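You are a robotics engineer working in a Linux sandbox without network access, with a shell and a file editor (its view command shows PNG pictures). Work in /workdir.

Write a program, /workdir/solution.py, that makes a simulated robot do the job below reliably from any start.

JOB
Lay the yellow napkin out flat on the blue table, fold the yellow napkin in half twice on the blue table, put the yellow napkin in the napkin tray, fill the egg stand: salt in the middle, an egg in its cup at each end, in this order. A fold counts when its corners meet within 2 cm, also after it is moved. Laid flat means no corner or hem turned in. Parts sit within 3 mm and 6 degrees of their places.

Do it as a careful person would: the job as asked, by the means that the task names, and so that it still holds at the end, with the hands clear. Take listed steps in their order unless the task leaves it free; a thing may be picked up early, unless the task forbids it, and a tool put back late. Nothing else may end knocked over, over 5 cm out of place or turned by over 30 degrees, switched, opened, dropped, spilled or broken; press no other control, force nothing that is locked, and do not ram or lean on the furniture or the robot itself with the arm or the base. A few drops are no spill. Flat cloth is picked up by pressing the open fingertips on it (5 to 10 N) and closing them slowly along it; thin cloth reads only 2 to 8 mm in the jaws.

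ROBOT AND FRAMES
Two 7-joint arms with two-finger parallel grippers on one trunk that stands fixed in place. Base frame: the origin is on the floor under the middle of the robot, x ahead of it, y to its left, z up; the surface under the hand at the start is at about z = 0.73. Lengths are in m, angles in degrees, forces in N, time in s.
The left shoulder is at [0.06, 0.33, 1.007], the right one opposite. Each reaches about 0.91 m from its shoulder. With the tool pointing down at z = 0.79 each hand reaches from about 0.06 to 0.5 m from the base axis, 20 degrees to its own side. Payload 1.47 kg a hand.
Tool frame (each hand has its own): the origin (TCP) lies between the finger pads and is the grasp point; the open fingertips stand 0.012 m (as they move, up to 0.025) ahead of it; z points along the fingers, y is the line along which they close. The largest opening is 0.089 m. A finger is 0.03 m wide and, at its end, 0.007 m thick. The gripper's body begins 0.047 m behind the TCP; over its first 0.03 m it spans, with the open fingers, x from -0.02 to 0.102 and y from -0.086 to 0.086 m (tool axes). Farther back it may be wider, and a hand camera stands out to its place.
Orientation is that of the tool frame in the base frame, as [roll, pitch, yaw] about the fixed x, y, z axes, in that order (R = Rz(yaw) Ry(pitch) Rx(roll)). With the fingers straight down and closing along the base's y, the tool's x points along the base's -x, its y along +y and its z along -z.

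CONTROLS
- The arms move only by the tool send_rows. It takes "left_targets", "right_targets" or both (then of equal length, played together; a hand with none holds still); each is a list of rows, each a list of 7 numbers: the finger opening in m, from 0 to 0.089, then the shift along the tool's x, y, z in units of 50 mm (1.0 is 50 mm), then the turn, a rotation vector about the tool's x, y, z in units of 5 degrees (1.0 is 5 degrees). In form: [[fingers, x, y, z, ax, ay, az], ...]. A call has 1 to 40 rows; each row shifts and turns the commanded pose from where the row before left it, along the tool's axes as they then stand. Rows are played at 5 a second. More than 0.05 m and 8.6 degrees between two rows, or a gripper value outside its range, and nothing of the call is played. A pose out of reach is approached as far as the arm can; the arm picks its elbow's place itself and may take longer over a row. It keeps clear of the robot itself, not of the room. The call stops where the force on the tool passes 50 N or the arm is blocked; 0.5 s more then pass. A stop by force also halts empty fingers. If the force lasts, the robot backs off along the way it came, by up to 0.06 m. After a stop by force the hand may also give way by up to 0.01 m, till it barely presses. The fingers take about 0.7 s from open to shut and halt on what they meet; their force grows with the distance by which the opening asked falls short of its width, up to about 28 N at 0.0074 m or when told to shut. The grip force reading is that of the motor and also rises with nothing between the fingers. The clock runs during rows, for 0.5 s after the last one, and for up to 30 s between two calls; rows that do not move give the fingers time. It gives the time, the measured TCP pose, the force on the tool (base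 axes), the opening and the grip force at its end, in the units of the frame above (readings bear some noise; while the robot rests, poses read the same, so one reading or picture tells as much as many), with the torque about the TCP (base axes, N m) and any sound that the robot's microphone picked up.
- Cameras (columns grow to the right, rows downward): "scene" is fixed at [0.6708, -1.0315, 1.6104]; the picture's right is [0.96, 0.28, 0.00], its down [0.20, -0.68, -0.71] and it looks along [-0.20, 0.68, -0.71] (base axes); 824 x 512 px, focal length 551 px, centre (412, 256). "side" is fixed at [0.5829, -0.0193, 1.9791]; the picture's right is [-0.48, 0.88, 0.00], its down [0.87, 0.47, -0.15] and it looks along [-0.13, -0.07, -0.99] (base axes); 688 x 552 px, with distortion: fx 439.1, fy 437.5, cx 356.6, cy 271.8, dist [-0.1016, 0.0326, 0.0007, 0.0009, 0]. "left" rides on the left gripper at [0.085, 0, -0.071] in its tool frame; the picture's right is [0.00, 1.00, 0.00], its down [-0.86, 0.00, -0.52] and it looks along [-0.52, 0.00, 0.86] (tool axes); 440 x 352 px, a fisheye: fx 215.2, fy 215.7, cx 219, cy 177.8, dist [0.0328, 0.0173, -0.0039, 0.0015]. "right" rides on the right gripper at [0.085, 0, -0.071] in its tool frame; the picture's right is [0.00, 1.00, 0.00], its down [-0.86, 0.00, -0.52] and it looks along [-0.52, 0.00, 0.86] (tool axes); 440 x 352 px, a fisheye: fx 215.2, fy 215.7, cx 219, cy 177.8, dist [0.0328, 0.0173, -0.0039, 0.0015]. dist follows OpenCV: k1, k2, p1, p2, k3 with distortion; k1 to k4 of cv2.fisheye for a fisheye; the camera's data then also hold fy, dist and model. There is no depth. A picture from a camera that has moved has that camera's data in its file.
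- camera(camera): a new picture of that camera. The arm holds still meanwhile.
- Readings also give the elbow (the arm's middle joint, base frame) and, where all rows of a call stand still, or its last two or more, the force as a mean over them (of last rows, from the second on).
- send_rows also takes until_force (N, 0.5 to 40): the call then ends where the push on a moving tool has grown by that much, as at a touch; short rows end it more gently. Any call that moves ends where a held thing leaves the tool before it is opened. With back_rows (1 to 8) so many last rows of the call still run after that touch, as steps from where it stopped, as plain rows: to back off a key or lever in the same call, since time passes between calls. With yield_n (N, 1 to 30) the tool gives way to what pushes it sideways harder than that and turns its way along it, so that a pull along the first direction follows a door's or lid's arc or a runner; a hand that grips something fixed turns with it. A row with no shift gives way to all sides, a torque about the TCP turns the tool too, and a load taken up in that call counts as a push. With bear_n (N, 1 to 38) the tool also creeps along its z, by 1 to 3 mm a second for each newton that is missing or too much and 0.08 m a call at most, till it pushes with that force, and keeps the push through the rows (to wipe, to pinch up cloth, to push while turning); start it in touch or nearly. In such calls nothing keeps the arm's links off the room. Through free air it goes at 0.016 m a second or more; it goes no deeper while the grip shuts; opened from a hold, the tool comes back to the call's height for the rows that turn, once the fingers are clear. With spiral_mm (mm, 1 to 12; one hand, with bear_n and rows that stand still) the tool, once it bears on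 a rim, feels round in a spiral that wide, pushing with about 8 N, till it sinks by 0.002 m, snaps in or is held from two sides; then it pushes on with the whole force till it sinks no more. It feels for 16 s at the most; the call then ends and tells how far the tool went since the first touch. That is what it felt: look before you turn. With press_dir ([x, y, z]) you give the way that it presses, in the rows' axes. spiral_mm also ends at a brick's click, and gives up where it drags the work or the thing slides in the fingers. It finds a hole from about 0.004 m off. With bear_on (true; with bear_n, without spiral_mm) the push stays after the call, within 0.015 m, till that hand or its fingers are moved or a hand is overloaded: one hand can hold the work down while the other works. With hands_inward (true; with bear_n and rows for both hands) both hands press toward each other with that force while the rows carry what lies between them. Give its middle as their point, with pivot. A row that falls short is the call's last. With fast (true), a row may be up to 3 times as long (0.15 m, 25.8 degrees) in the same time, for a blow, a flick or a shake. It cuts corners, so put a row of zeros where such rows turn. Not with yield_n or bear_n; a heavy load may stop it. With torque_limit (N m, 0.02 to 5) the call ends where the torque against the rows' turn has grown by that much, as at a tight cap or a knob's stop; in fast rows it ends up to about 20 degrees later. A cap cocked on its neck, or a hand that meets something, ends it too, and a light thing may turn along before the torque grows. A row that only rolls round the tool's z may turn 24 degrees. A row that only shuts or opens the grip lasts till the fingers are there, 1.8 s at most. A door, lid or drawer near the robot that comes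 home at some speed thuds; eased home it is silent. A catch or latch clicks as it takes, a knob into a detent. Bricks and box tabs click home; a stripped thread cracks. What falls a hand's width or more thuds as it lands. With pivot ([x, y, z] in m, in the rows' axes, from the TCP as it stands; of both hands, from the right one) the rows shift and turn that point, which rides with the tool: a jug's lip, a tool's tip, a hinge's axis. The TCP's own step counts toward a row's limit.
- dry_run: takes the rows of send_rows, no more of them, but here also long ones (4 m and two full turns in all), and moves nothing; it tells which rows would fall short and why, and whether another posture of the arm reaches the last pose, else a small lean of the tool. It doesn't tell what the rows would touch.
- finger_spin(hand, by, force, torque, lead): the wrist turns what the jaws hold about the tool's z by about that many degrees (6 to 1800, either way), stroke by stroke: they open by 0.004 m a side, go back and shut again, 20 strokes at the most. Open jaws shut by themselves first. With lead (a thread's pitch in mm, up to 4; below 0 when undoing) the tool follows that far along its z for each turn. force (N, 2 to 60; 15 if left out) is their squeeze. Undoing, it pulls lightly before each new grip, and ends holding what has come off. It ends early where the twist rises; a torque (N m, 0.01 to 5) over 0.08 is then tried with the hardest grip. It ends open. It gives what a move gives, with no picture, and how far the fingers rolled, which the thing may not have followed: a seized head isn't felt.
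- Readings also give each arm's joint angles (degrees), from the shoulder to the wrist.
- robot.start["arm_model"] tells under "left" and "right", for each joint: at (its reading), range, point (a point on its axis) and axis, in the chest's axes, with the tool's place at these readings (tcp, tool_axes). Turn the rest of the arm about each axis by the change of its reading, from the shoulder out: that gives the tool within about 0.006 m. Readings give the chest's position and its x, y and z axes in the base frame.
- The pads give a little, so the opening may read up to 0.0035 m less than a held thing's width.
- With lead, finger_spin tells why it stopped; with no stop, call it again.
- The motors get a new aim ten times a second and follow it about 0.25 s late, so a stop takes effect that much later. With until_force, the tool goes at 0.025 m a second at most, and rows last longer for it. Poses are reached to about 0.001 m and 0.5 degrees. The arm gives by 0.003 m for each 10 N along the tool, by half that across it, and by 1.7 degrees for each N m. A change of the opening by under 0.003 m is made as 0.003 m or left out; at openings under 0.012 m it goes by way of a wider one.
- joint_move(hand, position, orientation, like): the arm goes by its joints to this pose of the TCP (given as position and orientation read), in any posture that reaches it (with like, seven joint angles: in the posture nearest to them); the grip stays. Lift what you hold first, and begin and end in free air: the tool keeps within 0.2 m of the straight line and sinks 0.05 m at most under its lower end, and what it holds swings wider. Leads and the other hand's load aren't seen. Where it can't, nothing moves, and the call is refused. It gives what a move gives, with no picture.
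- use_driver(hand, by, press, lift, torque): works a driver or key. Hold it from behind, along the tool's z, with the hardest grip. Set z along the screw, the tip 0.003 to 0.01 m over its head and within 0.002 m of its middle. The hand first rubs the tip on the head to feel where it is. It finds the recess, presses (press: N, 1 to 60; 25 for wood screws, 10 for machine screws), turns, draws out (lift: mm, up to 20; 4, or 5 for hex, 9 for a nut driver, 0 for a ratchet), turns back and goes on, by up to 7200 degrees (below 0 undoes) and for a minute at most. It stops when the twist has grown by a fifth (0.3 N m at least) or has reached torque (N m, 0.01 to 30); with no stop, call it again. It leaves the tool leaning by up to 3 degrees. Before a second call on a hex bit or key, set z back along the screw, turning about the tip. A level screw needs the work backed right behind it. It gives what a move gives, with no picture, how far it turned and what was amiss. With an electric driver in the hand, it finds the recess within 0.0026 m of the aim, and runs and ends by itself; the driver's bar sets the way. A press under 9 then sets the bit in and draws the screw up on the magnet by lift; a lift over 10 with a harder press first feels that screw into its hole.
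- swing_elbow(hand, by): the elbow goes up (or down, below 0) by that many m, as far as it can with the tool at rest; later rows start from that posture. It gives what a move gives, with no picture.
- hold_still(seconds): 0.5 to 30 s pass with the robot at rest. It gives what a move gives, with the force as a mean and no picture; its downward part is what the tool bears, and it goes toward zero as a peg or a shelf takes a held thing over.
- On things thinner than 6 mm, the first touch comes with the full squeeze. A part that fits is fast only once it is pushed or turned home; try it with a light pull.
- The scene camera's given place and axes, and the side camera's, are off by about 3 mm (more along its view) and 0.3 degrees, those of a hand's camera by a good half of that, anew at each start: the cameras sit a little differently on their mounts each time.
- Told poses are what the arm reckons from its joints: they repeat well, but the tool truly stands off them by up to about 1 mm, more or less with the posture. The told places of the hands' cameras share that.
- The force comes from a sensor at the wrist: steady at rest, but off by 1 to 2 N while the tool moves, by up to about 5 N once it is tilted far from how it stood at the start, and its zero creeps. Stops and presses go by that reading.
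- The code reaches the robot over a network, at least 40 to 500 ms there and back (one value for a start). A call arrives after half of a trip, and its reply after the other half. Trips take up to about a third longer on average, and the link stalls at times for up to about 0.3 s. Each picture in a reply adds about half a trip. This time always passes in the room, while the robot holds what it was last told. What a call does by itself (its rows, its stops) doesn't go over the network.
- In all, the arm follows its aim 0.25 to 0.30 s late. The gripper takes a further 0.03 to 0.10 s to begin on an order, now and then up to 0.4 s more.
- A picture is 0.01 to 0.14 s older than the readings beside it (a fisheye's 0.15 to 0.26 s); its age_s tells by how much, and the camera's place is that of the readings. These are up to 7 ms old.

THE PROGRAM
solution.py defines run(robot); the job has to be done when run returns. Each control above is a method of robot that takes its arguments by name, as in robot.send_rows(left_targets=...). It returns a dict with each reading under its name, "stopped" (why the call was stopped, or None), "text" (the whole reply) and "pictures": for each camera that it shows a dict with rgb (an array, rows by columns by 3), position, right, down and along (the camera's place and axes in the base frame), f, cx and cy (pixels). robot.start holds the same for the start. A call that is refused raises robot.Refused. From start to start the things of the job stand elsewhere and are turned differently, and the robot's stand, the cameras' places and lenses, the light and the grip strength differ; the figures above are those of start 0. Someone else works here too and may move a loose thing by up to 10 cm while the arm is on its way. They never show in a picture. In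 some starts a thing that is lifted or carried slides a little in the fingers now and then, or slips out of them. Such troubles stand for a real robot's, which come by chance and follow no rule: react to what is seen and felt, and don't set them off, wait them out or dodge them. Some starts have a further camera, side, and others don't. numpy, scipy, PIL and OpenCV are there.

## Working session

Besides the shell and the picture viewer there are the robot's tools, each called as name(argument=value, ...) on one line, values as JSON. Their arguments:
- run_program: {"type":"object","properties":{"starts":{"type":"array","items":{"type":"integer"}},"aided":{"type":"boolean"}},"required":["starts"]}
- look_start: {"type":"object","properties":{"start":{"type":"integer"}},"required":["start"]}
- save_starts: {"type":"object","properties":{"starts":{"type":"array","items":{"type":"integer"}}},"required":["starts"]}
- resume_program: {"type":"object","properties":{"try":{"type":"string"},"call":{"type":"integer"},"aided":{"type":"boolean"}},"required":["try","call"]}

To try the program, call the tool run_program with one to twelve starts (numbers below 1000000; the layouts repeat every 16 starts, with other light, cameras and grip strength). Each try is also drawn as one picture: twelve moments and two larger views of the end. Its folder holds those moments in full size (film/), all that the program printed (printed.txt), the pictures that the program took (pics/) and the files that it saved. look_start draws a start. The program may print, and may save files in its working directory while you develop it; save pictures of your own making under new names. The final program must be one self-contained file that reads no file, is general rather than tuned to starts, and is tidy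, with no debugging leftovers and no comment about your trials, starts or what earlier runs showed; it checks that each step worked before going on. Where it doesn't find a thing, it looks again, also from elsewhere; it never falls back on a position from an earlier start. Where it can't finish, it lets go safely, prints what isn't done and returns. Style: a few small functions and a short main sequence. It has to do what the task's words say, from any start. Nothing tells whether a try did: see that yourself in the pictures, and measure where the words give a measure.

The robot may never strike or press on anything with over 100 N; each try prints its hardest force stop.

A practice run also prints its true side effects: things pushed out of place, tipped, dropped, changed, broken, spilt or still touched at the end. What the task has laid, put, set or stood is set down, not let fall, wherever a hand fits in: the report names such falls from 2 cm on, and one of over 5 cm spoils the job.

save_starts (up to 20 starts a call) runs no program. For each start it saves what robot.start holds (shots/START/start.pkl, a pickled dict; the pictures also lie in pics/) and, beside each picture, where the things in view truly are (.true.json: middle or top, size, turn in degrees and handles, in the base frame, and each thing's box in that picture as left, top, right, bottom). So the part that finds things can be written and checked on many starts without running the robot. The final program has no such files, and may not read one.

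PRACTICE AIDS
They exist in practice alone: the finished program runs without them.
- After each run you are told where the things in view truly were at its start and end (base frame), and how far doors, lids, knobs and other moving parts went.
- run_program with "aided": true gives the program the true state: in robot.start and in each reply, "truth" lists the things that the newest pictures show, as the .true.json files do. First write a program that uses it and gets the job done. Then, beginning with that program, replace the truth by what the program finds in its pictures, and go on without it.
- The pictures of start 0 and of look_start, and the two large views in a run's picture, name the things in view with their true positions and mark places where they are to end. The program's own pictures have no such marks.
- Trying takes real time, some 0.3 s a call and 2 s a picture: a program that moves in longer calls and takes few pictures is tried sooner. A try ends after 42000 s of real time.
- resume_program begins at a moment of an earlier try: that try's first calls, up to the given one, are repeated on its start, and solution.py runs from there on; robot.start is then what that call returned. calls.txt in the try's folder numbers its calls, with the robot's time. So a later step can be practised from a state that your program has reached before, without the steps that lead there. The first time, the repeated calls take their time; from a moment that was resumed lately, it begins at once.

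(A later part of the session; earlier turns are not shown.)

```bash
cd /workdir; cat src/d_things.py; cat dev/trace.py; cat dev/sum.py; ls runs | tail -30
```

```text
# ---------------------------------------------------------------- finding the rigid things

BLOCKS = {'tray': (0.245, 0.245, 0.028), 'stand': (0.192, 0.068, 0.02), 'holder': (0.128, 0.056, 0.02)}
PROFILES = {                                              # (radius, height) from the foot up
    'cup': [(0.018, 0), (0.018, 0.008), (0.009, 0.014), (0.009, 0.019), (0.019, 0.026), (0.0235, 0.035), (0.025, 0.047)],
    'salt': [(0.014, 0), (0.0155, 0.002), (0.0155, 0.048), (0.011, 0.052), (0.011, 0.061)],
    'egg': [(0.021 * np.sin(t) * (1 + 0.1 * np.cos(t)), 0.028 * (1 - np.cos(t))) for t in np.linspace(0, np.pi, 21)]}
RADIUS = {'cup': 0.025, 'egg': 0.021, 'salt': 0.0155}
WIDEST = {'cup': 0.047, 'egg': 0.028, 'salt': 0.049}      # height of the outline that is seen from above
WAIST = {'cup': 0.045, 'egg': 0.025, 'salt': 0.038}       # where the pads take a thing
LYING_TILT = {'cup': 80, 'egg': 92, 'salt': 90}
SEATS = {('holder', 'egg'): TABLE + 0.004, ('stand', 'salt'): TABLE + 0.0105,
         ('stand', 'cup'): TABLE + 0.0105, ('stand', 'egg'): TABLE + 0.035}
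CIRCLE = np.array([heading(a) for a in range(0, 360, 4)])


def box(centre, size, yaw):
    a, b = heading(yaw) * size[0] / 2, heading(yaw + 90) * size[1] / 2
    return np.asarray(centre[:2]) + np.array([a + b, b - a, -a - b, a - b])


BODIES = {**{kind: np.array([at(r * way, z) for r, z in rings for way in CIRCLE[::3]]) for kind, rings in PROFILES.items()},
          **{kind: np.array([at(p, z) for p in box((0, 0), size, 0) for z in (0, size[2])]) for kind, size in BLOCKS.items()}}


def height(kind):
    return BODIES[kind][:, 2].max()


class Thing:
    """A thing's kind and the place of its waist. A lying thing's yaw is the way in which its top lies."""

    def __init__(self, kind, xy, yaw=0.0, foot=TABLE, lying=False):
        self.kind, self.xy, self.yaw, self.foot, self.lying = kind, np.array(xy, float), yaw, foot, lying

    def axes(self):
        return turn(UP, self.yaw) @ turn((0, 1, 0), LYING_TILT[self.kind] if self.lying else 0)

    def waist(self):
        return at(self.xy, self.foot + (RADIUS[self.kind] if self.lying else WAIST.get(self.kind, 0)))

    def body(self):
        return (BODIES[self.kind] - UP * WAIST.get(self.kind, 0)) @ self.axes().T + self.waist()

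    def top(self):
        return self.foot + (2 * RADIUS[self.kind] if self.lying else height(self.kind))

    def gap(self, points):
        """Distance of points on the table from this thing."""
        if self.kind in BLOCKS:
            return gap(box(self.xy, BLOCKS[self.kind], self.yaw), points)
        if self.lying:
            middle = self.xy + heading(self.yaw) * (height(self.kind) / 2 - WAIST[self.kind])
            return gap(box(middle, (height(self.kind), 2 * RADIUS[self.kind]), self.yaw), points)
        return np.linalg.norm(points - self.xy, axis=-1) - RADIUS[self.kind]


def gap(polygon, points):
    """Distance of points from a convex counterclockwise polygon; below 0 inside it."""
    edges = np.roll(polygon, -1, 0) - polygon
    offsets = np.asarray(points)[..., None, :] - polygon
    share = np.clip((offsets * edges).sum(-1) / (edges ** 2).sum(-1), 0, 1)
    distance = np.linalg.norm(offsets - share[..., None] * edges, axis=-1).min(-1)
    return np.where((cross(edges, offsets) > 0).all(-1), -distance, distance)


def ramp(value, low, high):
    return np.clip((value - low) / (high - low), 0, 1)


def likeness(view, kind):
    """How much each place in the view has this kind's colour, from 0 to 1."""
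    red, yellow, light = view.red, view.yellow, view.light
    brown = ramp(red, 0.1, 0.35) * ramp(yellow - 1.35 * red, 0.25, 0.05)
    pale = ramp(light, -0.55, -0.25) * ramp(red, 0.38, 0.28) * ramp(yellow, 0.45, 0.33)

    def with_gloss(blue):
        shine = cv2.morphologyEx(light, cv2.MORPH_TOPHAT, disc(5))
        return np.maximum(blue, ramp(shine, 0.15, 0.35) * ramp(red, 0.3, 0.2) * cv2.dilate(blue, disc(7)))
    return {'tray': lambda: brown * ramp(light, -1.6, -1.1) * ramp(yellow - red, -0.15, 0),
            'stand': lambda: brown * ramp(light, -0.1, -0.45),
            'egg': lambda: ramp(red, 0.2, 0.36) * ramp(yellow - red, 0.22, 0.1) * ramp(light, -0.65, -0.35),
            'holder': lambda: ramp(yellow, 0.04, 0.17) * ramp(light, -1.1, -0.8) * ramp(yellow - red, 0.25, 0.15),
            'salt': lambda: pale * ramp(red + yellow, 0.05, 0.2),
            'cup': lambda: with_gloss(ramp(-yellow, 0.03, 0.2) * ramp(light, -2.2, -1.7) * ramp(light, 0.1, -0.2))}[kind]()


def spot(view, colour, kind, allowed):
    """How well a patch of this colour has the kind's size and shape at best, and the thing at that place in the view."""
    shrink = lambda image: cv2.resize(image.astype(np.float32), None, fx=0.25, fy=0.25, interpolation=cv2.INTER_AREA)
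    xy, colour, allowed = shrink(view.xy), shrink(colour), shrink(allowed) > 0.5
    half = int(max(BLOCKS.get(kind, [0.05])) * 0.71 / (4 * view.cell)) + 4
    offsets = 4 * view.cell * (np.moveaxis(np.indices((2 * half + 1,) * 2), 0, -1) - half)
    choices = []
    for yaw in range(0, {'tray': 90, 'stand': 180, 'holder': 180}.get(kind, 1), 5):
        distance = Thing(kind, (0, 0), yaw).gap(offsets)
        inside, around = distance < 0, (distance > 0.006) & (distance < 0.016)
        score = allowed * cv2.filter2D(colour, -1, inside / inside.sum() - 0.6 * around / around.sum(), borderType=cv2.BORDER_CONSTANT)
        choices.append((score.max(), Thing(kind, xy.reshape(-1, 2)[score.argmax()], yaw)))
    return best(choices)


def climb(merit, start, steps):
    """The highest merit near these values, and the values that give it."""
    count = len(start)
    result = optimize.minimize(lambda v: -merit(start + v * steps), np.zeros(count), method='Nelder-Mead', options=dict(
        initial_simplex=np.r_[np.zeros((1, count)), np.eye(count)] - 0.25, xatol=0.03, fatol=1e-3))
    return -result.fun, start + result.x * steps


def normals(ring):
    along = np.roll(ring, -1, 0) - np.roll(ring, 1, 0)
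    return along[:, ::-1] * [1, -1] / np.linalg.norm(along, axis=1, keepdims=True)


def refine(view, colour, thing):
    """The thing shifted and turned till its silhouette lies on the colour's border, with the contrast there."""
    def placed(pose):
        return Thing(thing.kind, pose[:2], pose[2], thing.foot, thing.lying)

    def contrast(pose):
        ring = resample(view.silhouette(placed(pose).body()), 120)
        steps = normals(ring) * depth * np.array([0.3, 0.65, 1])[:, None, None]
        return np.mean(view.sample(colour, ring - steps) - view.sample(colour, ring + steps))
    pose = np.r_[thing.xy, thing.yaw]
    for depth in (0.009, 0.003):
        merit, pose = climb(contrast, pose, depth * np.array([0.5, 0.5, 400]))
    return merit, placed(pose)


def settle(view, colour, rough, others):
    """Turns a place in the view into one on the table, or in a hole of the holder or the stand."""
    def standing_on(foot):
        shift = (view.lens[:2] - rough.xy) * (foot + 0.6 * height(rough.kind) - view.z) / (view.lens[2] - view.z)
        return Thing(rough.kind, rough.xy + shift, rough.yaw, foot)
    seats = [(hole, SEATS[block.kind, rough.kind]) for block in others if (block.kind, rough.kind) in SEATS for hole in holes(block)]
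    foot = next((foot for hole, foot in seats if np.linalg.norm(standing_on(foot).xy - hole) < 0.018), TABLE)
    return refine(view, colour, standing_on(foot))[1]


def holes(block):
    return [block.xy + offset * heading(block.yaw % 180) for offset in {'holder': (-0.037, 0.037), 'stand': (0, -0.064, 0.064)}[block.kind]]


def find(view, kinds, allowed, known=()):
    """Finds these kinds one after the other, each in what the earlier ones leave unexplained."""
    found = list(known)
    napkin = morph(napkin_mask(view), cv2.MORPH_DILATE, 3)
    for kind in kinds:
        colour = likeness(view, kind) * ~napkin * (allowed | (kind != 'tray'))
        rest = colour.copy()
        for other in found:
            if (other.kind, kind) not in SEATS and not ({kind, other.kind} == {'egg', 'cup'} and other.foot > TABLE):
                rest[view.covered(view.silhouette(other.body()), 0.003)] = 0
        match, thing = spot(view, rest, kind, allowed)
        if match > (0.2 if kind == 'stand' else 0.3):
            found.append(settle(view, rest if kind == 'salt' else colour, thing, found))
    return found[len(known):]


def colour_planes(view):
    return np.stack([2 * view.red, 2 * view.yellow, view.light])


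def fit_outline(view, ring, pose):
    """Lays a closed outline onto the view's edges; gives how much of it lies on them, and its x, y and yaw."""
    ring, outward = ring @ [1, 1j], normals(ring) @ [1, 1j]
    grid = np.mgrid[-1:1:13j, -1:1:13j, -1:1:7j].reshape(3, -1).T
    for blur, reach, swing in ((0.002, 0.014, 45), (0.001, 0.004, 12), (0.0007, 0.0015, 4)):
        size = blur / view.cell
        slopes = sum(way * size * ndimage.gaussian_filter(colour_planes(view), (0, size, size), order) for way, order in ((1, (0, 1, 0)), (1j, (0, 0, 1))))
        slopes *= ~morph(view.light < -3.5, cv2.MORPH_DILATE, round(3 * size) + 3)
        poses = pose + grid * (reach, reach, swing)
        spin = np.exp(1j * np.radians(poses[:, 2:]))
        cells = np.round(((poses[:, :2] - view.origin) @ [[1], [1j]] + spin * ring) / view.cell)
        across = (slopes[:, cells.real.astype(int), cells.imag.astype(int)] / (spin * outward)).real
        merit = np.tanh(np.linalg.norm(across, axis=0) / 0.14).mean(1)
        pose = poses[merit.argmax()]
    return merit.max(), pose


def fit_circle(pic, xy, z, radius):
    """How clearly a level circle shows near this place, and its centre."""
    view = Overhead(pic, xy, 0.06, z, 0.0005)
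    merit, pose = fit_outline(view, radius * CIRCLE, np.r_[xy, 0])
    rings = (radius + np.arange(-0.004, 0.003, 0.0005))[:, None, None] * CIRCLE
    sharpness = lambda centre: sum((np.diff(view.sample(plane, centre + rings).mean(1)) ** 2).sum() for plane in colour_planes(view))
    return merit, climb(sharpness, pose[:2], 0.0015)[1]


def fit_from_above(pic, rough, floor):
    """The thing fitted closely, standing where it was seen or lying on this floor, with the merit of the fit."""
    kind, lowered = rough.kind, height(rough.kind) / 2 - WAIST[rough.kind]
    merit, centre = fit_circle(pic, rough.xy, rough.foot + WIDEST[kind], RADIUS[kind])
    choices = [(merit + 0.06, Thing(kind, centre, foot=rough.foot))]
    view = Overhead(pic, rough.xy, 0.06, floor + RADIUS[kind] + 0.002, 0.0005)
    side = np.array(PROFILES[kind])[:, ::-1] - (height(kind) / 2, 0)
    for yaw in range(0, 360, 90):
        merit, pose = fit_outline(view, resample(np.r_[side * (1, -1), side[::-1]], 90), np.r_[rough.xy, yaw])
        choices.append((merit, Thing(kind, pose[:2] - lowered * heading(pose[2]), pose[2], floor, lying=True)))
    return best(choices)


def table_edges(pic):
    """The x of the table's front edge and the y of its left edge."""
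    view = Overhead(pic, (0.5, 0.1), np.array([0.35, 0.5]), cell=0.002)
    blue, napkin = (np.abs(view.red + view.yellow) < 0.16) & (view.light > -0.8), morph(napkin_mask(view), cv2.MORPH_DILATE, 1)
    labels, count = ndimage.label(morph(blue, cv2.MORPH_OPEN, 2) | napkin)
    if count == 0:
        raise Failed('the blue table is not in view')
    table = (labels == np.bincount(labels[labels > 0]).argmax()) & (morph(blue, cv2.MORPH_OPEN, 7) | napkin)
    front = np.percentile(table.argmax(0)[table.any(0)], 40)
    left = np.percentile((table.shape[1] - 1 - table[:, ::-1].argmax(1))[table.any(1)], 80)
    return view.origin + view.cell * np.array([front + 3, left])
"""per attempt: corners before fold 1 (NL NR FR FL: shortening mm / height mm), pairs after fold 1 and before fold 2, final"""
import re,glob,ast,sys,numpy as np
from scipy import spatial,optimize
def own(l):
    m=re.search(r'own=(\[\[.*?\]\])',l); return np.array(ast.literal_eval(m.group(1))) if m else None
def tup(v): return '(%3.0f%4.0f%4.0f)'%tuple(v*1000)
for d in sorted(sum([glob.glob('runs/%s_start*'%a) for a in sys.argv[1:]],[])):
    L=open(d+'/log.txt').read().split('\n'); stage=0; row=''; quad=None; nb=0
    for l in L:
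        w=l.split()
        if len(w)<3: continue
        if w[1]=='quad': quad=np.array(ast.literal_eval(l[l.index('[['):]))
        if w[1]=='view': vc=own(l); vn=w[2]
        if w[1]=='BAR': nb+=1
        if w[1]=='FOLD' and 'lane' in l:
            c=vc; m=c[:,:2].mean(0); o=[np.argmax((c[:,:2]-m)@v) for v in ((-1,1),(-1,-1),(1,-1),(1,1))]
            q=[quad[np.linalg.norm(quad-c[k,:2],axis=1).argmin()] for k in o]
            row=f'{d[-3:]} v{int(vn):02d} b{nb:<2} '+' '.join('%2.0f/%-2.0f'%(np.linalg.norm(a-c[k,:2])*1000,(c[k,2]-.731)*1000) for a,k in zip(q,o)); stage=1
        if w[1]=='HALF':
            c=vc; row+=' |1 '+tup(c[o[0]]-c[o[3]])+tup(c[o[1]]-c[o[2]])
        if w[1]=='FOLD' and 'lane' not in l and stage==1:
            c=vc; row+=' |2 '+tup(c[o[0]]-c[o[3]])+tup(c[o[1]]-c[o[2]]); stage=2
        if w[1]=='QUARTER' and stage:
            c=vc; s=spatial.distance.pdist(c).max()*1000
            if s<70: row+=' |Q '+''.join(tup(c[k]-(*c[:,:2].mean(0),.731)) for k in o)
            print(row,'%.0f'%s); stage=0
import re,glob,ast,sys,numpy as np
for d in sorted(glob.glob('runs/%s_start*'%sys.argv[1])):
    out=[]
    for l in open(d+'/log.txt').read().split('\n'):
        w=l.split()
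        if len(w)<2: continue
        t=int(float(w[0])) if re.match(r'[\d.]+$',w[0]) else 0
        if w[1]=='BAR': out.append('b' if 'whole' not in l else 'W')
        if w[1]=='SMOOTH': out.append('s')
        if w[1]=='LOST': out.append('L')
        if w[1]=='UNFOLD': out.append('u')
        if w[1]=='SLIDE': out.append('>')
        if w[1]=='OVERHANG': out.append('o')
        if w[1]=='FOLD': out.append('F' if 'lane' in l else 'G%d'%(float(w[3])*1000))
        if w[1]=='HALF': out.append(' H%d '%(float(w[2])*1000))
        if w[1]=='QUARTER': out.append(' Q%d'%(float(w[2])*1000))
        if w[1]=='TRUTH' and w[2]=='close': out.append('=%s'%w[4])
        if w[1]=='FLAW': out.append(' f%d@%d\n      '%(float(w[2])*1000,t))
        if w[1]=='TRUTH' and w[2] in('stowed','end'): out.append(' %s:%s'%(w[2],w[4]))
        if w[1]=='WALLS': out.append(' wall:%s'%w[2])
        if w[1] in('SHORT','STOP') and 'changed by as much' not in l: out.append('!')
    print(d[-3:],' ',''.join(out))
054_start116
054_start117
054_start118
054_start120
054_start121
054_start122
054_start124
054_start126
054_start127
055_start112
055_start114
055_start115
055_start117
055_start120
055_start122
056_start112
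056_start117
057_start0
058_start144
058_start145
058_start147
058_start148
058_start149
058_start151
058_start152
058_start154
058_start155
058_start156
058_start157
058_start159
```

```bash
cd /workdir; cat src/e_place.py
```

```text
# ---------------------------------------------------------------- the table and what stands on it

SMALL = ['stand', 'holder', 'egg', 'egg', 'cup', 'cup', 'salt']
CLEAR = 0.865                                             # TCP height that passes over everything


def eye(xy, height, yaw):
    """The pose from which a hand's camera sees a place clear of its own fingers."""
    return at(xy + heading(yaw) * (0.085 - 0.27 * height), TABLE + height - 0.071), down(yaw), OPEN


class Table:
    """The table's front and left edges, and the rigid things on it."""

    def __init__(self, arms):
        arms.settle({h: (np.array([0.33, 0.27 * SIDE[h], 1.08]), down(0), OPEN) for h in HANDS})
        self.front, self.left = table_edges(arms.picture('left'))
        self.things = []
        self.survey(arms, {'left': SMALL, 'right': ['tray']})

    def spot(self, from_front, from_left):
        return np.array([self.front + from_front, self.left - from_left])

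    def all(self, kind):
        return [t for t in self.things if t.kind == kind]

    def one(self, kind):
        return self.all(kind)[0]

    def on_top(self, xy):
        return (xy[..., 0] > self.front - 0.005) & (xy[..., 0] < self.front + 0.55) & (np.abs(self.left - 0.51 - xy[..., 1]) < 0.5)

    def survey(self, arms, wanted):
        """Finds the kinds wanted of each hand's camera, from further places if need be."""
        middles = {'left': self.spot(0.18, 0.23), 'right': self.spot(0.23, 0.76)}
        for shift, yaw in (((0, 0), 0), ((0.02, 0), 90), ((-0.04, 0.08), 45), ((0.04, 0.14), 135)):
            arms.travel({h: eye(middles[h] + np.multiply(shift, (1, -SIDE[h])), 0.4, yaw * SIDE[h]) for h in wanted})
            for hand, kinds in wanted.items():
                view = Overhead(arms.picture(hand), middles[hand], 0.34)
                self.things = [t for t in self.things if t.kind not in kinds]
                self.things += find(view, kinds, self.on_top(view.xy), self.things)
            wanted = {h: kinds for h, kinds in wanted.items() if any(len(self.all(k)) < kinds.count(k) for k in kinds)}
            if not wanted:
                return
        raise Failed('not everything was found on the table')

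    def room(self, xy, skip=None):
        """Free table around these places."""
        return np.min([t.gap(xy) for t in self.things if t is not skip], 0)

    def leeway(self, points, skip=()):
        """How near these points in space come to the things, or to the cabinet at the table's left end."""
        beside = lambda t: np.abs(t.gap(points[:, :2]) + 0.003) - 0.003 if t.kind == 'tray' else t.gap(points[:, :2])
        gaps = [np.maximum(beside(t), points[:, 2] - t.top()) for t in self.things if t not in skip]
        return np.min([*gaps, np.maximum(self.left - points[:, 1], points[:, 2] - 0.9)])

    def floor(self, xy, margin, skip=()):
        """The height of what lies under these places, or within the margin of them."""
        return np.max([np.where(t.gap(xy) < margin, t.top(), TABLE) for t in self.things if t not in skip], 0)


class Patch:
    """A square of table for the napkin, with its own axes: away from the robot, and to the left."""

    def __init__(self, centre, yaw):
        self.centre, self.yaw = np.asarray(centre), yaw
        self.away, self.left = heading(yaw), heading(yaw + 90)
        self.corners = box(centre, (CLOTH, CLOTH), yaw)

    def point(self, away, left):
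        return self.centre + away * self.away + left * self.left


def choose_patch(table):
    """The best place for the open napkin between the things that have to stay."""
    centres = table.spot(0, 0) + np.mgrid[0.175:0.28:0.01, -0.58:-0.36:0.005].reshape(2, -1).T
    fixed = np.concatenate([resample(box(t.xy, BLOCKS[t.kind], t.yaw), 40) for t in table.things if t.kind in BLOCKS])
    loose = np.array([t.xy for t in table.things if t.kind not in BLOCKS])
    choices = []
    for yaw in range(-16, 17, 4):
        outside = lambda points: np.abs((points - centres[:, None]) @ np.c_[heading(yaw), heading(yaw + 90)]).max(-1) - CLOTH / 2
        depth = box((0, 0), (CLOTH, CLOTH), yaw)[:, 0].max()
        room, edge = outside(fixed).min(1), centres[:, 0] - depth - table.front
        merit = (np.minimum(room, 0.02) + 0.2 * np.minimum(room, 0.05) + np.minimum(edge, 0.02) - 0.0002 * abs(yaw)
                 - 0.002 * (outside(loose) < 0.06).sum(1) - 0.15 * np.maximum(0, centres[:, 0] + depth - 0.68))
        choices.append((merit.max(), Patch(centres[merit.argmax()], yaw)))
    return best(choices)[1]


# ---------------------------------------------------------------- moving cups, eggs and salt

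DEPTH = {'cup': 0.009, 'egg': 0.018, 'salt': 0.017}       # of a thing's waist ahead of the TCP
SQUEEZE = 0.006
RIMS = {'salt': (TABLE + 0.02, 0.0165), 'cup': (TABLE + 0.02, 0.019), 'egg': (TABLE + 0.0575, 0.025)}     # of what takes each
PROBES = np.array([(0, 0, 0), (1.6, 0, 0), (-1.6, 0, 0), (0, 1.4, 0), (0, -1.4, 0), (3.2, 0, 0), (-3.2, 0, 0)]) / 1000


def rise(arms):
    return {'left': (at(arms.position('left'), max(CLEAR, arms.position('left')[2])),)}


def look_down(arms, xy, yaw=180, height=CLEAR):
    """A picture from the left camera, right above this place."""
    p = at(xy + 0.085 * heading(yaw), height)
    arms.travel(rise(arms), {'left': (p, reaching('left', p, yaw), 0.02)}, {})
    return arms.picture('left')


def find_rim(arms, table, kind, index, yaw=180):
    """The middle of the hole or cup in the stand that is to take this kind; looks for the stand anew if it is not there."""
    for attempt in range(3):
        stand = table.one('stand')
        hole = holes(stand)[index]
        merit, centre = fit_circle(look_down(arms, hole, yaw), hole, *RIMS[kind])
        log('rim', kind, index, merit, (centre - hole) * 1000)
        if merit > 0.68:
            stand.xy += centre - hole
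            return centre
        table.survey(arms, {'left': SMALL})
    raise Failed(f'the place for the {kind} in the egg stand is not to be seen')


def calibrate(arms, table):
    """Finds how the left camera sits on its mount: its error turns with the hand, the stand does not."""
    first, second = (find_rim(arms, table, 'salt', 0, yaw) for yaw in (90, 270))
    if np.linalg.norm(second - first) < 0.014:
        arms.lens_offset['left'] += down(90).T @ at(second - first, 0) / 2
    log('lens', arms.lens_offset['left'] * 1000)


def locate(arms, table, thing):
    """Fits a thing closely from right above it, following it if it has moved; False if it is not seen."""
    others, loose = [t for t in table.things if t is not thing], [t for t in table.things if t.kind in RADIUS]
    for attempt in range(4):
        aim, pic = thing.xy, look_down(arms, thing.xy)
        view = Overhead(pic, aim, 0.2, thing.waist()[2])
        guesses = [thing] + find(view, [thing.kind], table.on_top(view.xy) & (np.linalg.norm(view.xy - aim, axis=-1) < 0.15), others)
        merit, found = best(fit_from_above(pic, guess, table.floor(guess.xy, 0, loose)) for guess in guesses)
        note_things(arms, view, [found], merit)
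        vars(thing).update(vars(found))
        if np.linalg.norm(thing.xy - aim) < 0.009:
            return merit > 0.5
    return False


def still_there(arms, thing):
    view = Overhead(arms.picture('left'), thing.xy, 0.09, thing.waist()[2])
    contrast, seen = refine(view, likeness(view, thing.kind), thing)
    log('still', contrast, (seen.xy - thing.xy) * 1000)
    return contrast > 0.15 and np.linalg.norm(seen.xy - thing.xy) < 0.008


def grasp_pose(thing, yaw, lean=0):
    """The left hand's pose for a thing, leaning over its top by so much if it lies."""
    axes = reaching('left', thing.waist() + UP * 0.02, yaw) @ turn((0, 1, 0), -lean)
    return thing.waist() + axes @ (0.006 * (lean > 0 and thing.kind == 'egg'), 0, -DEPTH[thing.kind]), axes


def grasp_yaw(table, thing, skip=None):
    """The yaw at which the left hand has the most room at a thing."""
    beneath = [t for t in table.things if t is skip or t.gap(thing.xy) < 0]

    def merit(yaw):
        p, axes = grasp_pose(thing, yaw)
        return min(0.02, table.leeway(hand_points(p, axes, 2 * RADIUS[thing.kind] + 0.022), beneath)) - 0.05 * abs(axes[2, 1]) - 2e-5 * abs(yaw - 135)
    return max([yaw for yaw in thing.yaw % 180 + np.array([0, 180]) if yaw < 325] if thing.lying else range(30, 271, 15), key=merit)


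class Hold:
    """A thing in the left hand, and the hand's pose in that thing's own axes."""

    def __init__(self, arms, thing):
        hand = arms.axes('left')
        offset = hand.T @ (arms.position('left') - thing.waist()) * (1, 0, 1)
        self.arms, self.thing, self.axes = arms, thing, thing.axes().T @ hand
        self.offset, self.body = self.axes @ offset, (thing.body() - thing.waist()) @ hand - offset

    def pose(self, goal):
        return goal.waist() + goal.axes() @ self.offset, goal.axes() @ self.axes

    def firm(self):
        return abs(self.arms.width('left') - 2 * RADIUS[self.thing.kind]) < SQUEEZE - 0.0017


def release(arms, thing):
    """Lets a thing slide out of the fingers before they open wide and rise."""
    arms.move({'left': (None, None, arms.width('left') + 0.003), 'rows': 2}, {'rows': 4},
              {'left': (None, None, 2 * RADIUS[thing.kind] + 0.015)}, {'rows': 2},
              {'left': (arms.position('left') + UP * 0.03,), 'step': 0.015}, rise(arms))


def hover(arms, thing, p, axes):
    arms.move({'left': (at(p, CLEAR), axes)},
              {'left': (at(p, max(0.82, thing.top() + 0.035)), None, 2 * RADIUS[thing.kind] + 0.022)}, {'rows': 2})


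def grasp(arms, thing, p, axes):
    """Comes down round a thing and takes it; None if the fingers meet something on the way or do not hold it."""
    arms.move({'left': (p, axes)}, {'rows': 1}, step=0.005, until_force=6)
    if arms.position('left')[2] < p[2] + (0.02 if thing.lying else 0.005):
        arms.move({'left': (None, None, 2 * RADIUS[thing.kind] - SQUEEZE)})
        hold = Hold(arms, thing)
        log('picked', thing.kind, arms.width('left'), arms.state['left_grasp_force'], arms.position('left') - p)
        if hold.firm():
            return hold
    release(arms, thing)


def pick(arms, table, thing, lean=0):
    """Looks closely and takes a thing; None if that fails."""
    for attempt in range(3):
        if not locate(arms, table, thing):
            return None
        yaw = (thing.yaw + 180) % 360 if lean and thing.lying else grasp_yaw(table, thing)
        pose = grasp_pose(thing, yaw, lean * thing.lying)
        hover(arms, thing, *pose)
        if still_there(arms, thing):
            thing.yaw = thing.yaw if thing.lying else yaw
            return grasp(arms, thing, *pose)


def carry(arms, table, hold, goal):
    """Takes what is held to just above the goal, no higher than the things on the way demand."""
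    start, end = (pack('left', *pose, arms.grip['left']) for pose in ((arms.position('left'), arms.axes('left')), hold.pose(goal)))
    poses = [unpack(v) for v in np.linspace(start, end, 6 + int(np.linalg.norm((end - start)[:3]) / 0.02))]
    bodies = [np.r_[p + hold.body @ axes.T, hand_points(p, axes, opening)] for p, axes, opening in poses]
    lifts = [(table.floor(body[:, :2], 0.012, [hold.thing]) + 0.017 - body[:, 2]).max() for body in bodies]
    lifts = ndimage.maximum_filter1d(np.maximum(lifts, 0.008), 3)
    arms.move(*({'left': (p + UP * lift, axes)} for (p, axes, _), lift in zip(poses, lifts)), step=0.025)


def lower(arms, hold, goal, shift):
    """Lowers what is held till it touches; gives how high above the goal that was."""
    p, axes = hold.pose(goal)
    p = p + axes @ shift
    arms.move({'left': (at(p, arms.position('left')[2] + 0.003 * shift.any()), axes)}, {'rows': 1})
    arms.move({'left': (p - UP * 0.012,)}, step=0.0025, until_force=3)
    log('lower', goal.kind, shift * 1000, (arms.position('left') - p) * 1000, arms.width('left'))
    return arms.position('left')[2] - p[2]


def put(arms, table, hold, goal):
    """Sets down what is held. If it does not go into its hole, after some feeling about, it is set aside instead."""
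    snug = goal.foot > TABLE and goal.kind != 'egg'
    slack, high = 0.005 if snug else 0.018, np.inf
    carry(arms, table, hold, goal)
    for shift in PROBES if snug else PROBES[:1]:
        if hold.firm() and high > slack:
            high = lower(arms, hold, goal, shift)
    held = hold.firm()
    if held and goal.foot > TABLE and not -0.006 < high < slack:
        put(arms, table, hold, spare_place(table, hold.thing))
        return False
    if held:
        vars(hold.thing).update(vars(goal))
    release(arms, goal)
    return held


def free_spot(table, merit):
    """The place on the table that the left hand reaches with the most merit."""
    grid = np.mgrid[table.front + 0.04:0.68:0.01, table.left - 0.55:table.left - 0.06:0.01].reshape(2, -1).T
    return grid[np.argmax(merit(grid) + in_reach('left', np.c_[grid, np.full(len(grid), 0.78)], down(0)))]


def spare_place(table, thing, patch=None):
    """Somewhere to leave a thing as it is: a standing egg in its holder, the rest on free table outside the patch."""
    if thing.kind == 'egg' and not thing.lying:
        hole = max(holes(table.one('holder')), key=lambda xy: min(t.gap(xy) for t in table.all('egg') if t is not thing))
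        place = Thing('egg', hole, foot=SEATS['holder', 'egg'])
    else:
        def merit(xy):
            room = np.minimum(table.room(xy, thing), gap(patch.corners, xy) - 0.03 if patch else 1)
            return np.minimum(room, 0.06) - 0.01 * np.linalg.norm(xy - thing.xy, axis=1)
        place = Thing(thing.kind, free_spot(table, merit), thing.yaw, lying=thing.lying)
    if not place.lying:
        place.yaw = grasp_yaw(table, place, thing)
    return place


def clear_patch(arms, table, patch):
    """Sets aside what stands in the napkin's way."""
    for attempt in range(10):
        thing = next((t for t in table.things if t.kind in RADIUS and t.foot == TABLE and gap(patch.corners, t.xy) < 0.06), None)
        if thing is None:
            return
        hold = pick(arms, table, thing)
        if hold:
            put(arms, table, hold, spare_place(table, thing, patch))
        table.survey(arms, {'left': SMALL})
    raise Failed('the table is not clear for the napkin')


def bench(table, thing):
    """A place with room for the hand to lean both ways over a thing that lies with its top away from the robot."""
    def merit(xy):
        room = np.min([table.room(xy + (x, y), thing) for x in np.linspace(-0.1, 0.1, 5) for y in (-0.04, 0, 0.04)], 0)
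        reached = in_reach('left', np.c_[xy + (0.01, 0), np.full(len(xy), 0.77)], down(180) @ turn((0, 1, 0), -30))
        room = np.minimum(room, xy[:, 0] - table.front - 0.04)
        return np.minimum(room, 0.04) - 0.02 * np.linalg.norm(xy - thing.xy, axis=1) + reached * (xy[:, 1] < table.left - 0.11)
    return free_spot(table, merit)


def take_upright(arms, table, thing):
    """Takes a thing so that it can be set upright. One that lies is laid on free table and taken with a leaning hand."""
    hold = pick(arms, table, thing)
    if hold and thing.lying:
        hold = put(arms, table, hold, Thing(thing.kind, bench(table, thing), lying=True)) and pick(arms, table, thing, lean=30)
        if hold and thing.kind != 'egg':
            hold = put(arms, table, hold, Thing(thing.kind, thing.xy)) and pick(arms, table, thing)
    return hold


def sits(arms, kind, rim):
    """Whether a thing of this kind shows at this place in the stand, and whether it sits squarely there."""
    pic, z = look_down(arms, rim), SEATS['stand', kind] + WIDEST[kind]
    view = Overhead(pic, rim, 0.04, z)
    merit, centre = fit_circle(pic, rim, z, RADIUS[kind])
    there = view.sample(likeness(view, kind), rim + 0.7 * RADIUS[kind] * CIRCLE).mean() > 0.35
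    log('sits', kind, there, merit, (centre - rim) * 1000, seated(arms))
    return there, there and merit > 0.8 and np.linalg.norm(centre - rim) < 0.003


def lift_out(arms, table, egg):
    """Takes a leaning egg from its cup, with the fingertips above the rim, and leaves it on free table."""
    p, axes = grasp_pose(egg, egg.yaw)
    hover(arms, egg, p, axes)
    hold = grasp(arms, egg, p + UP * 0.0075, axes)
    if not hold:
        raise Failed('an egg leans in its cup')
    put(arms, table, hold, Thing('egg', bench(table, egg), egg.yaw))


def seat(arms, table, kind, index):
    """Brings a thing of this kind to its place in the stand and looks at whether it sits there."""
    rim, stand = find_rim(arms, table, kind, index), table.one('stand')
    choose = max if index == 2 else min
    thing = choose(table.all(kind), key=lambda t: np.linalg.norm(t.xy - holes(stand)[1]))
    hold = take_upright(arms, table, thing)
    if not hold:
        return False
    put(arms, table, hold, Thing(kind, rim, stand.yaw % 180 - 90 * thing.lying, SEATS['stand', kind]))
    there, square = sits(arms, kind, rim)
    if there:
        vars(thing).update(vars(Thing(kind, rim, stand.yaw % 180 + 90, SEATS['stand', kind])))
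    if there and not square and kind == 'egg':
        lift_out(arms, table, thing)
    return square


def fill_stand(arms, table):
    arms.travel({'right': aside('right', (0, table.left - 0.4))})
    table.survey(arms, {'left': SMALL})
    for kind, index in (('salt', 0), ('cup', 1), ('cup', 2), ('egg', 1), ('egg', 2)):
        for attempt in range(5):
            done = seat(arms, table, kind, index)
            log('SEAT', kind, index, done, seated(arms))
            if done:
                break
            table.survey(arms, {'left': ['stand'] + [kind] * SMALL.count(kind)})
        else:
            raise Failed(f'the {kind} is not in its place in the egg stand')
```

```bash
cd /workdir; python3 dev/sum.py 058; python3 dev/trace.py 058 054 053 052 | cut -c1-220
```

```text
144   bbWssF H11 >oG80 Q16=9 f21@376
      bubbbsF H13 >oG80 Q13=27 f16@644
       stowed:28 wall:28 wall:29 end:29 end:29
145   bbWsF H7 >oG80 Q12=15 f17@268
      bubWbWWbss>F H8 >oG80 Q10=20 f24@623
      bubWss>F H6 >oG80 Q8=33 f16@868
       stowed:23 wall:23 wall:24 end:24 end:24
147   bbWs>F H9 >oG80G80 Q148 f1000@349
      bbbbbbbbbb Q130 f1000@663
      bbbWssWssF H14 >oG80 Q5=22 f10@958
       stowed:23 end:159 end:159
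148   bbbWWsssF H10 >oG80 Q5=12 f10@394
       stowed:13 wall:13 wall:11 end:11! end:11
149   bbbF H9 >oG80 Q9=14 f15@282
       stowed:15 wall:15 wall:13 end:13 end:13
151   bbbssbss>F H6 >oG80G80G80 Q8=20 f8@422
       stowed:11 wall:11 wall:13 end:13 end:13
152   bbssWssWsssF H15  Q180 f1000@294
      bubsbssWsWF H11 >oG80 Q17=49 f23@603
      bubWsWsWsWsWssF H9 >oG80 Q9=23 f23@1024
      bubbbW>F H12 >oG80 Q9=36 f27@1279
       end:36 end:36
154   bbWssbs>F H9 >oG80 Q27=40 f32@355
      bubbsF H12 >oG80 Q66 f1000@572
      bbbbb!bbs>F H9 >oG80 Q16=34 f16@928
       stowed:26 wall:26 wall:26 end:26! end:26
155   bbWsF H11 >oG80 Q14=12 f19@332
      bubbbW!LbbWss>F H12 >oG80 Q24=37 f30@709
      bubWss>F H8 >oG80 Q9=35 f18@972
      bubbs>F H13 >oG80 Q9=18 f17@1224
       stowed:15 wall:15 wall:15 end:15 end:15
156   bbWsWsbsF H8 >oG80 Q9=33 f26@340
      bubbF H14 >oG80 Q30 f1000@515
      buWbbbF H7 >oG80 Q4=11 f7@765
       stowed:10 wall:10 wall:12 end:12 end:12
157   !bbs>F H10 >oG80 Q12=16 f18@416
      bubWbWLbss>F H9 >oG80 Q14=33 f23@840
      bubWsssbsbsbbWWWb Q168 f1000@1286
       end:451 end:451
159   bbWs>F H12 >oG80 Q23=23 f33@338
      bubbWWs>F H19  Q184 f1000@571
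      bubsF H18  Q183 f1000@671
      bubbbbbsF H13 >oG80 Q14=39 f28@990
      bubbbssbs>F H17  Q174 f1000@1262
       end:328 end:329
100 v07 b3   8/0  14/0  12/5   8/5  |1 (  4   6   0)(  1  15   1) |2 (  7  -4   0)( 13  -3  13) |Q ( -3  -2   4)( 15  -1   5)( -8   7   4)( -3  -5   4) 24
101 v08 b4   3/0   4/1   2/8  11/0  |1 ( -2  11   0)( -1   9   3) |2 ( 10   3  -2)( -1   1  11) |Q (  4  -4   7)(  1  11  14)( -6   3   6)(  1 -10   2) 24
103 v10 b5   5/7   8/0   3/2  15/2  |1 ( -5  -3   9)(  8   2   1) |2 ( -3   4   8)( -4  -8  11) |Q (  4  -5   0)(  0   9   1)( -2  11   0)( -3 -14   0) 25
106 v12 b9   4/4  38/12  3/11 14/2  |1 (-15  -2   5)( 23  15  15) 324
108 v06 b3   2/0   7/0   8/10 17/19 |1 (  2   4   4)(  1  10   1) |2 (  2  -2   5)(  3  -5  13) |Q (  1  -7   4)(  6   9   2)( -5   9   0)( -2 -12   2) 22
109 v10 b4   6/0   7/0   3/12 12/9  |1 ( 12   7   6)(  9   8   6) |2 (  6 -12   5)(  0  -8  13) |Q ( -1  -5   1)(  4   3   6)( -3   7   0)(  1  -6   3) 14
110 v08 b5   2/0  19/9   4/5  12/9  |1 (  5   7   3)(  6  12  14) |2 (  6  -6   2)( -5  -7  22) |Q ( -3  -1   0)( 11   2  13)( -5  10   0)( -4  -9   2) 21
111 v08 b3   4/2   5/0   4/0  14/11 |1 ( 10   3   0)( 12   3  -5) |2 (  4  -9   1)( -2 -16  11) |Q (  0  -3   0)(  0  -0   7)( -1  10   6)(  0  -7   0) 18
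t96 v11 b6  13/0   3/0   5/11  9/0  |1 (  5 -13  -5)( 22   7   2) |2 (-13  -6  -4)(  5 -22   6) |Q ( -2 -12   1)(  6  -5   5)(  1  17   0)( -5   1   0) 29
t98 v06 b2   8/0   8/0  17/0   6/0  |1 (  6  -2   1)( 11   3  -5) |2 ( -2  -6   1)(  7 -11   6) |Q (  1  -2   0)(  4  -8   4)(  1  16   6)( -6  -7   0) 24
t99 v10 b5   2/1   4/0   3/8  18/17 |1 (  4   6   3)( 12   1   1) |2 (  6  -5   1)(  1  -5   3) |Q (  3  -2   3)( -4   2   7)( -5   6   5)(  5  -7   3) 17
112 v14 b6  11/2  12/21 10/15  6/4  |1 ( -4  -9   2)( 11   0  25) |2 ( -9   4   3)(-17  -2   9) 327
114 v09 b3   6/0   5/0   7/0  22/19 |1 (  2   5   9)(  4   4  -1) |2 (  4  -2   4)( -2  -2  14) |Q (  3   4   0)( -1   1  12)( -1   1  11)( -2  -5   3) 13
115 v06 b2   3/0   1/0   4/13  4/7  |1 (  7  -6   2)( 14  -2   2) |2 ( -7  -7   2)( -1  -5   2) |Q (  5 -12   0)(  1  10   3)(  1  15   0)( -6 -12   0) 28
115 v23 b6   3/0   2/5   3/17 10/1  |1 (  2   9  -1)(  2  -3   7) |2 (  8  -5  -3)( -8  -3  14) |Q ( 10   7   7)( -5  -0   7)(-10   2   1)(  4  -8   0) 21
116 v14 b6   3/0  13/16  2/0   4/0  |1 ( -1  -1   0)(  7  -1   3) |2 (  0   1   0)( -6  -8   7) |Q ( 17   9   2)( -5  -4   5)( -8   1   0)( -4  -6   0) 26
118 v09 b3   5/0   2/0   3/0   0/0  |1 (  5  -1   1)(  4   9   0) 332
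118 v17 b7   7/11  2/0   4/0   4/0  |1 (  8 -14  13)(  7   0   0) |2 (-10  -9  10)(  1  -6   1) |Q (  3  -3   0)(  1   5   2)( -4   1   2)(  0  -2   0) 8
120 v07 b3   2/0   5/0   9/0   3/2  |1 ( -1   0   0)( 10  -4  -4) |2 (  0   1   1)(  1  -6   3) |Q ( -1  -1   3)(  3   3   6)(  2   8   5)( -5 -10   1) 20
120 v21 b7   5/2   8/2  10/13 21/18 |1 (  0  -2  11)(  7   9   2) |2 ( -2   0   7)(  1  -8  11) |Q (  2   5   2)( -0  -2  10)( -1   0   4)( -0  -3   5) 11
121 v09 b4   5/10  4/0   4/0  13/0  |1 ( -1   6   1)(  5  11 -12) |2 (  7   3   2)(  4 -14  10) |Q (  6  10   3)( -1  -7   2)(  8   9  14)(-13 -11   0) 32
121 v26 b9   8/11  9/7   8/15  2/9  |1 (  3 -12   4)(  4   1  19) 333
122 v15 b8   4/0   6/0  29/0  13/14 |1 ( 11  -9   6)(-15 -16  -4) |2 ( -9 -12   4)(-13  18  -6) 156
124 v10 b3   4/0   5/0   7/0   6/0  |1 (  0  -2   1)(  8  -1   2) |2 ( -4   3   1)( -3 -10   9) |Q (  5   1   0)( -1   2   4)( -1   5   0)( -2  -9   0) 14
126 v10 b4  14/11  3/0   8/7   8/8  |1 ( -2  -1  -1)(  2  -4   0) |2 ( -1   3  -1)( -8   4   2) |Q (  8   5   3)( -5  -5   7)( -4  -1   1)(  1   1   0) 16
127 v10 b4   5/3  16/0   5/0   3/0  |1 (  5  -4   1)(  9  -1  -2) |2 ( -4  -6   2)( -2  -9   2) |Q (  3   0   0)( -1   0   2)( -2   2   1)( -1  -2   0) 5
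144 v11 b3   5/9   4/0   6/0   6/0  |1 (  1  -1   1)(  3   7   1) |2 ( -2  -2   3)( -4  -5  10) |Q (  5   4   0)( -1  -3   2)( -3   3   0)( -0  -4   0) 9
144 v26 b7   7/1   3/5  12/12  5/0  |1 (  3  -3  -2)( 12   4  13) |2 ( -2  -3  -1)(-21 -12  18) |Q (  0   5   0)(-13  -6   9)( 13  -0   8)( -1   2   0) 27
145 v07 b3   3/2   1/0   4/4  10/13 |1 (  4   5  -2)( 10   1   2) |2 (  7  -4  -5)( -1  -8   9) |Q (  0   1   0)(  1   0  14)( -3   4  12)(  1  -5   1) 15
145 v27 b10  3/0   4/0  13/18 14/14 |1 ( -2   0   5)( 13   2   6) |2 (  1   1   5)( -8 -13  17) |Q (  7   8   9)( -4  -8  13)( -5  -3   5)(  2   2   7) 20
145 v43 b13  5/0   1/0  16/0  13/0  |1 ( 11  -8   7)( -6  -5   1) |2 ( -9 -12   7)( -5   7   1) |Q (  3 -20   1)( -1  11  11)(  0   6  11)( -2   2   0) 33
147 v15 b3   7/1  14/8   6/1  10/0  |1 (  7  -1 -11)( 19   7   0) |2 (  0  -7 -11)(-13 -24  17) 286
147 v45 b18 18/12  4/4   8/11  6/10 |1 ( 26  -8  27)(-11   9  17) |2 ( -5 -26  25)(-15  18  12) |Q (  1   5   4)( -5   0  14)(  9 -11   3)( -6   4   8) 22
148 v12 b5   3/4   4/0   4/0   8/0  |1 (  1   2   3)(  9   5  -3) |2 (  3  -1   1)(  4  -7  -1) |Q (  0   0   0)(  1  -1  12)( -2   2  11)( -1  -2   0) 12
149 v07 b3   8/0   6/0   6/10  8/12 |1 ( 13   0   3)(  6  -1   2) |2 ( -1   0   5)( -8 -11  15) |Q (  4   6   2)( -4  -5   1)( -4  -3   0)(  4   2   2) 14
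151 v15 b4  10/4   1/0   6/12 15/4  |1 ( -1 -18  14)( -3   4   2) |2 (-17  -1  14)(  4   2   1) |Q ( 11  -5   6)( -0   3   9)( -7   4   9)( -3  -3   9) 20
152 v16 b4  15/7   4/5   5/0   8/6  |1 ( 10  -7  10)( -3   3  -2) 332
152 v29 b9  11/10  5/6   3/8  21/18 |1 ( 26  12   8)( 42  11  22) |2 ( 12 -28   7)(  3 -38  15) |Q (  9   0   0)( -5 -30  10)(-12  12   3)(  9  17  10) 49
152 v52 b16  9/8  10/6   5/5   7/1  |1 (  3  -3   7)( 23   9   0) |2 ( -2  -4   7)(  2 -16  21) |Q (  5   7   0)(  3 -14   9)( -6   6   5)( -1   2   2) 23
152 v68 b21  4/0   1/0   6/6  14/5  |1 (  3   5   3)( 23   2   5) |2 (  5  -3   4)( -7 -25  29) |Q (  6  13   8)(  1 -23   9)( -3   8   5)( -4   1   5) 36
154 v10 b4   8/0  11/3  10/0  18/0  |1 ( -3  -2  -6)( 14  13  10) |2 (  0   1  -7)(  8 -16  19) |Q (  7  17   9)(  4 -14   6)(  4  11   7)(-16 -14  -1) 40
154 v24 b7   4/6   6/0   7/0  22/5  |1 (  3  13   8)(  1  17  -7) |2 ( 12  -2   8)( 10  -6  16) 107
154 v42 b14  7/0   7/6   8/9   5/14 |1 (  5  -5   7)(  3   1  19) |2 ( -5  -9   6)(-16   1  23) |Q ( -5 -17   0)(  3  11  18)(  6   2   2)( -4   3   4) 34
155 v09 b3   4/0   1/0   3/5  10/0  |1 (  8   3  -3)(  8  -2   3) |2 (  4  -8  -3)( -9  -7   8) |Q (  5   3   0)( -4  -2   5)( -4   5   0)(  2  -5   0) 12
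155 v30 b11  6/7  18/19 12/0   6/8  |1 ( -1   1   9)( -3  22  11) |2 (  0   2   9)( 19   5  32) |Q ( -2   8   0)( 16   1  27)( -7   8   8)( -6 -18   4) 37
155 v46 b14 25/0   1/0   2/0   6/2  |1 ( 22  -2  -3)( 18  -2   5) |2 ( -3 -24  -4)( -8 -15  18) |Q ( 21  -3   1)(-13  -8   6)(-10   6   4)(  2   5   1) 35
155 v62 b17 23/10  5/2   9/1  11/18 |1 ( 25 -17  19)( 15  -4  -6) |2 (-20 -24  14)(  1  -8  -3) |Q (  4  -6   0)( -5  -1  12)( -7   1  12)(  8   5   9) 18
156 v11 b5   1/3   6/0   5/9   5/0  |1 ( -5  -7   0)( 18   7   4) |2 ( -6   5   0)(  9 -19   4) |Q ( 15  10   0)( -7 -11  14)( -9   1  13)(  0  -0   0) 33
156 v24 b8   3/11  4/0   5/9   6/4  |1 (  0  -1  13)( -2   0   6) |2 ( -5   7  10)( -4   4   2) |Q ( -3   6   2)( 10  12  18)(  7   5   8)(-14 -23   2) 45
156 v38 b13  4/0   5/0   7/0   4/2  |1 (  3   8   3)( 18   1   0) |2 (  8  -5   2)( -2 -17   4) |Q (  2  -1   0)( -0   2   8)( -1   3   7)( -0  -5   0) 11
157 v15 b2   4/0   4/0   3/11 11/10 |1 (  5   0   1)(  3   7   2) |2 ( -1  -5   1)(  2  -5  12) |Q (  9  -0   4)( -1   2   5)( -6   5   0)( -3  -6   1) 16
157 v36 b8   8/8  20/13  2/6   9/9  |1 ( 77   5  12)( 25   9  16) |2 ( -1 -78  12)(  7 -26  15) |Q ( -1 -15   0)(  3  -8  15)( -1  17   8)( -1   7   6) 33
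159 v09 b3  11/3   3/6   1/6  16/8  |1 (  5   0   6)(  6   5  10) |2 (  0  -8   6)(-15  -6  16) |Q (  4  -1   0)(  8  -2  12)(-11   5   0)( -1  -2   5) 23
159 v26 b8  10/1   6/0   4/8  20/17 |1 ( -5   6   5)( 24  18  -4) 333
159 v32 b10 15/4   7/0   8/6   5/5  |1 ( -5   3   6)(  6  14  -3) 330
159 v44 b16 10/2   4/0   9/15 28/9  |1 (  3   9  17)( 22   9   7) |2 ( 10  -5  17)(  8 -23   9) |Q (  3  14   0)(  6 -24   8)( -9   8  12)(  1   3  10) 39
159 v63 b21 11/0  20/4  11/0  19/12 |1 (  3  -8   3)( 19 -21  22) 328
```

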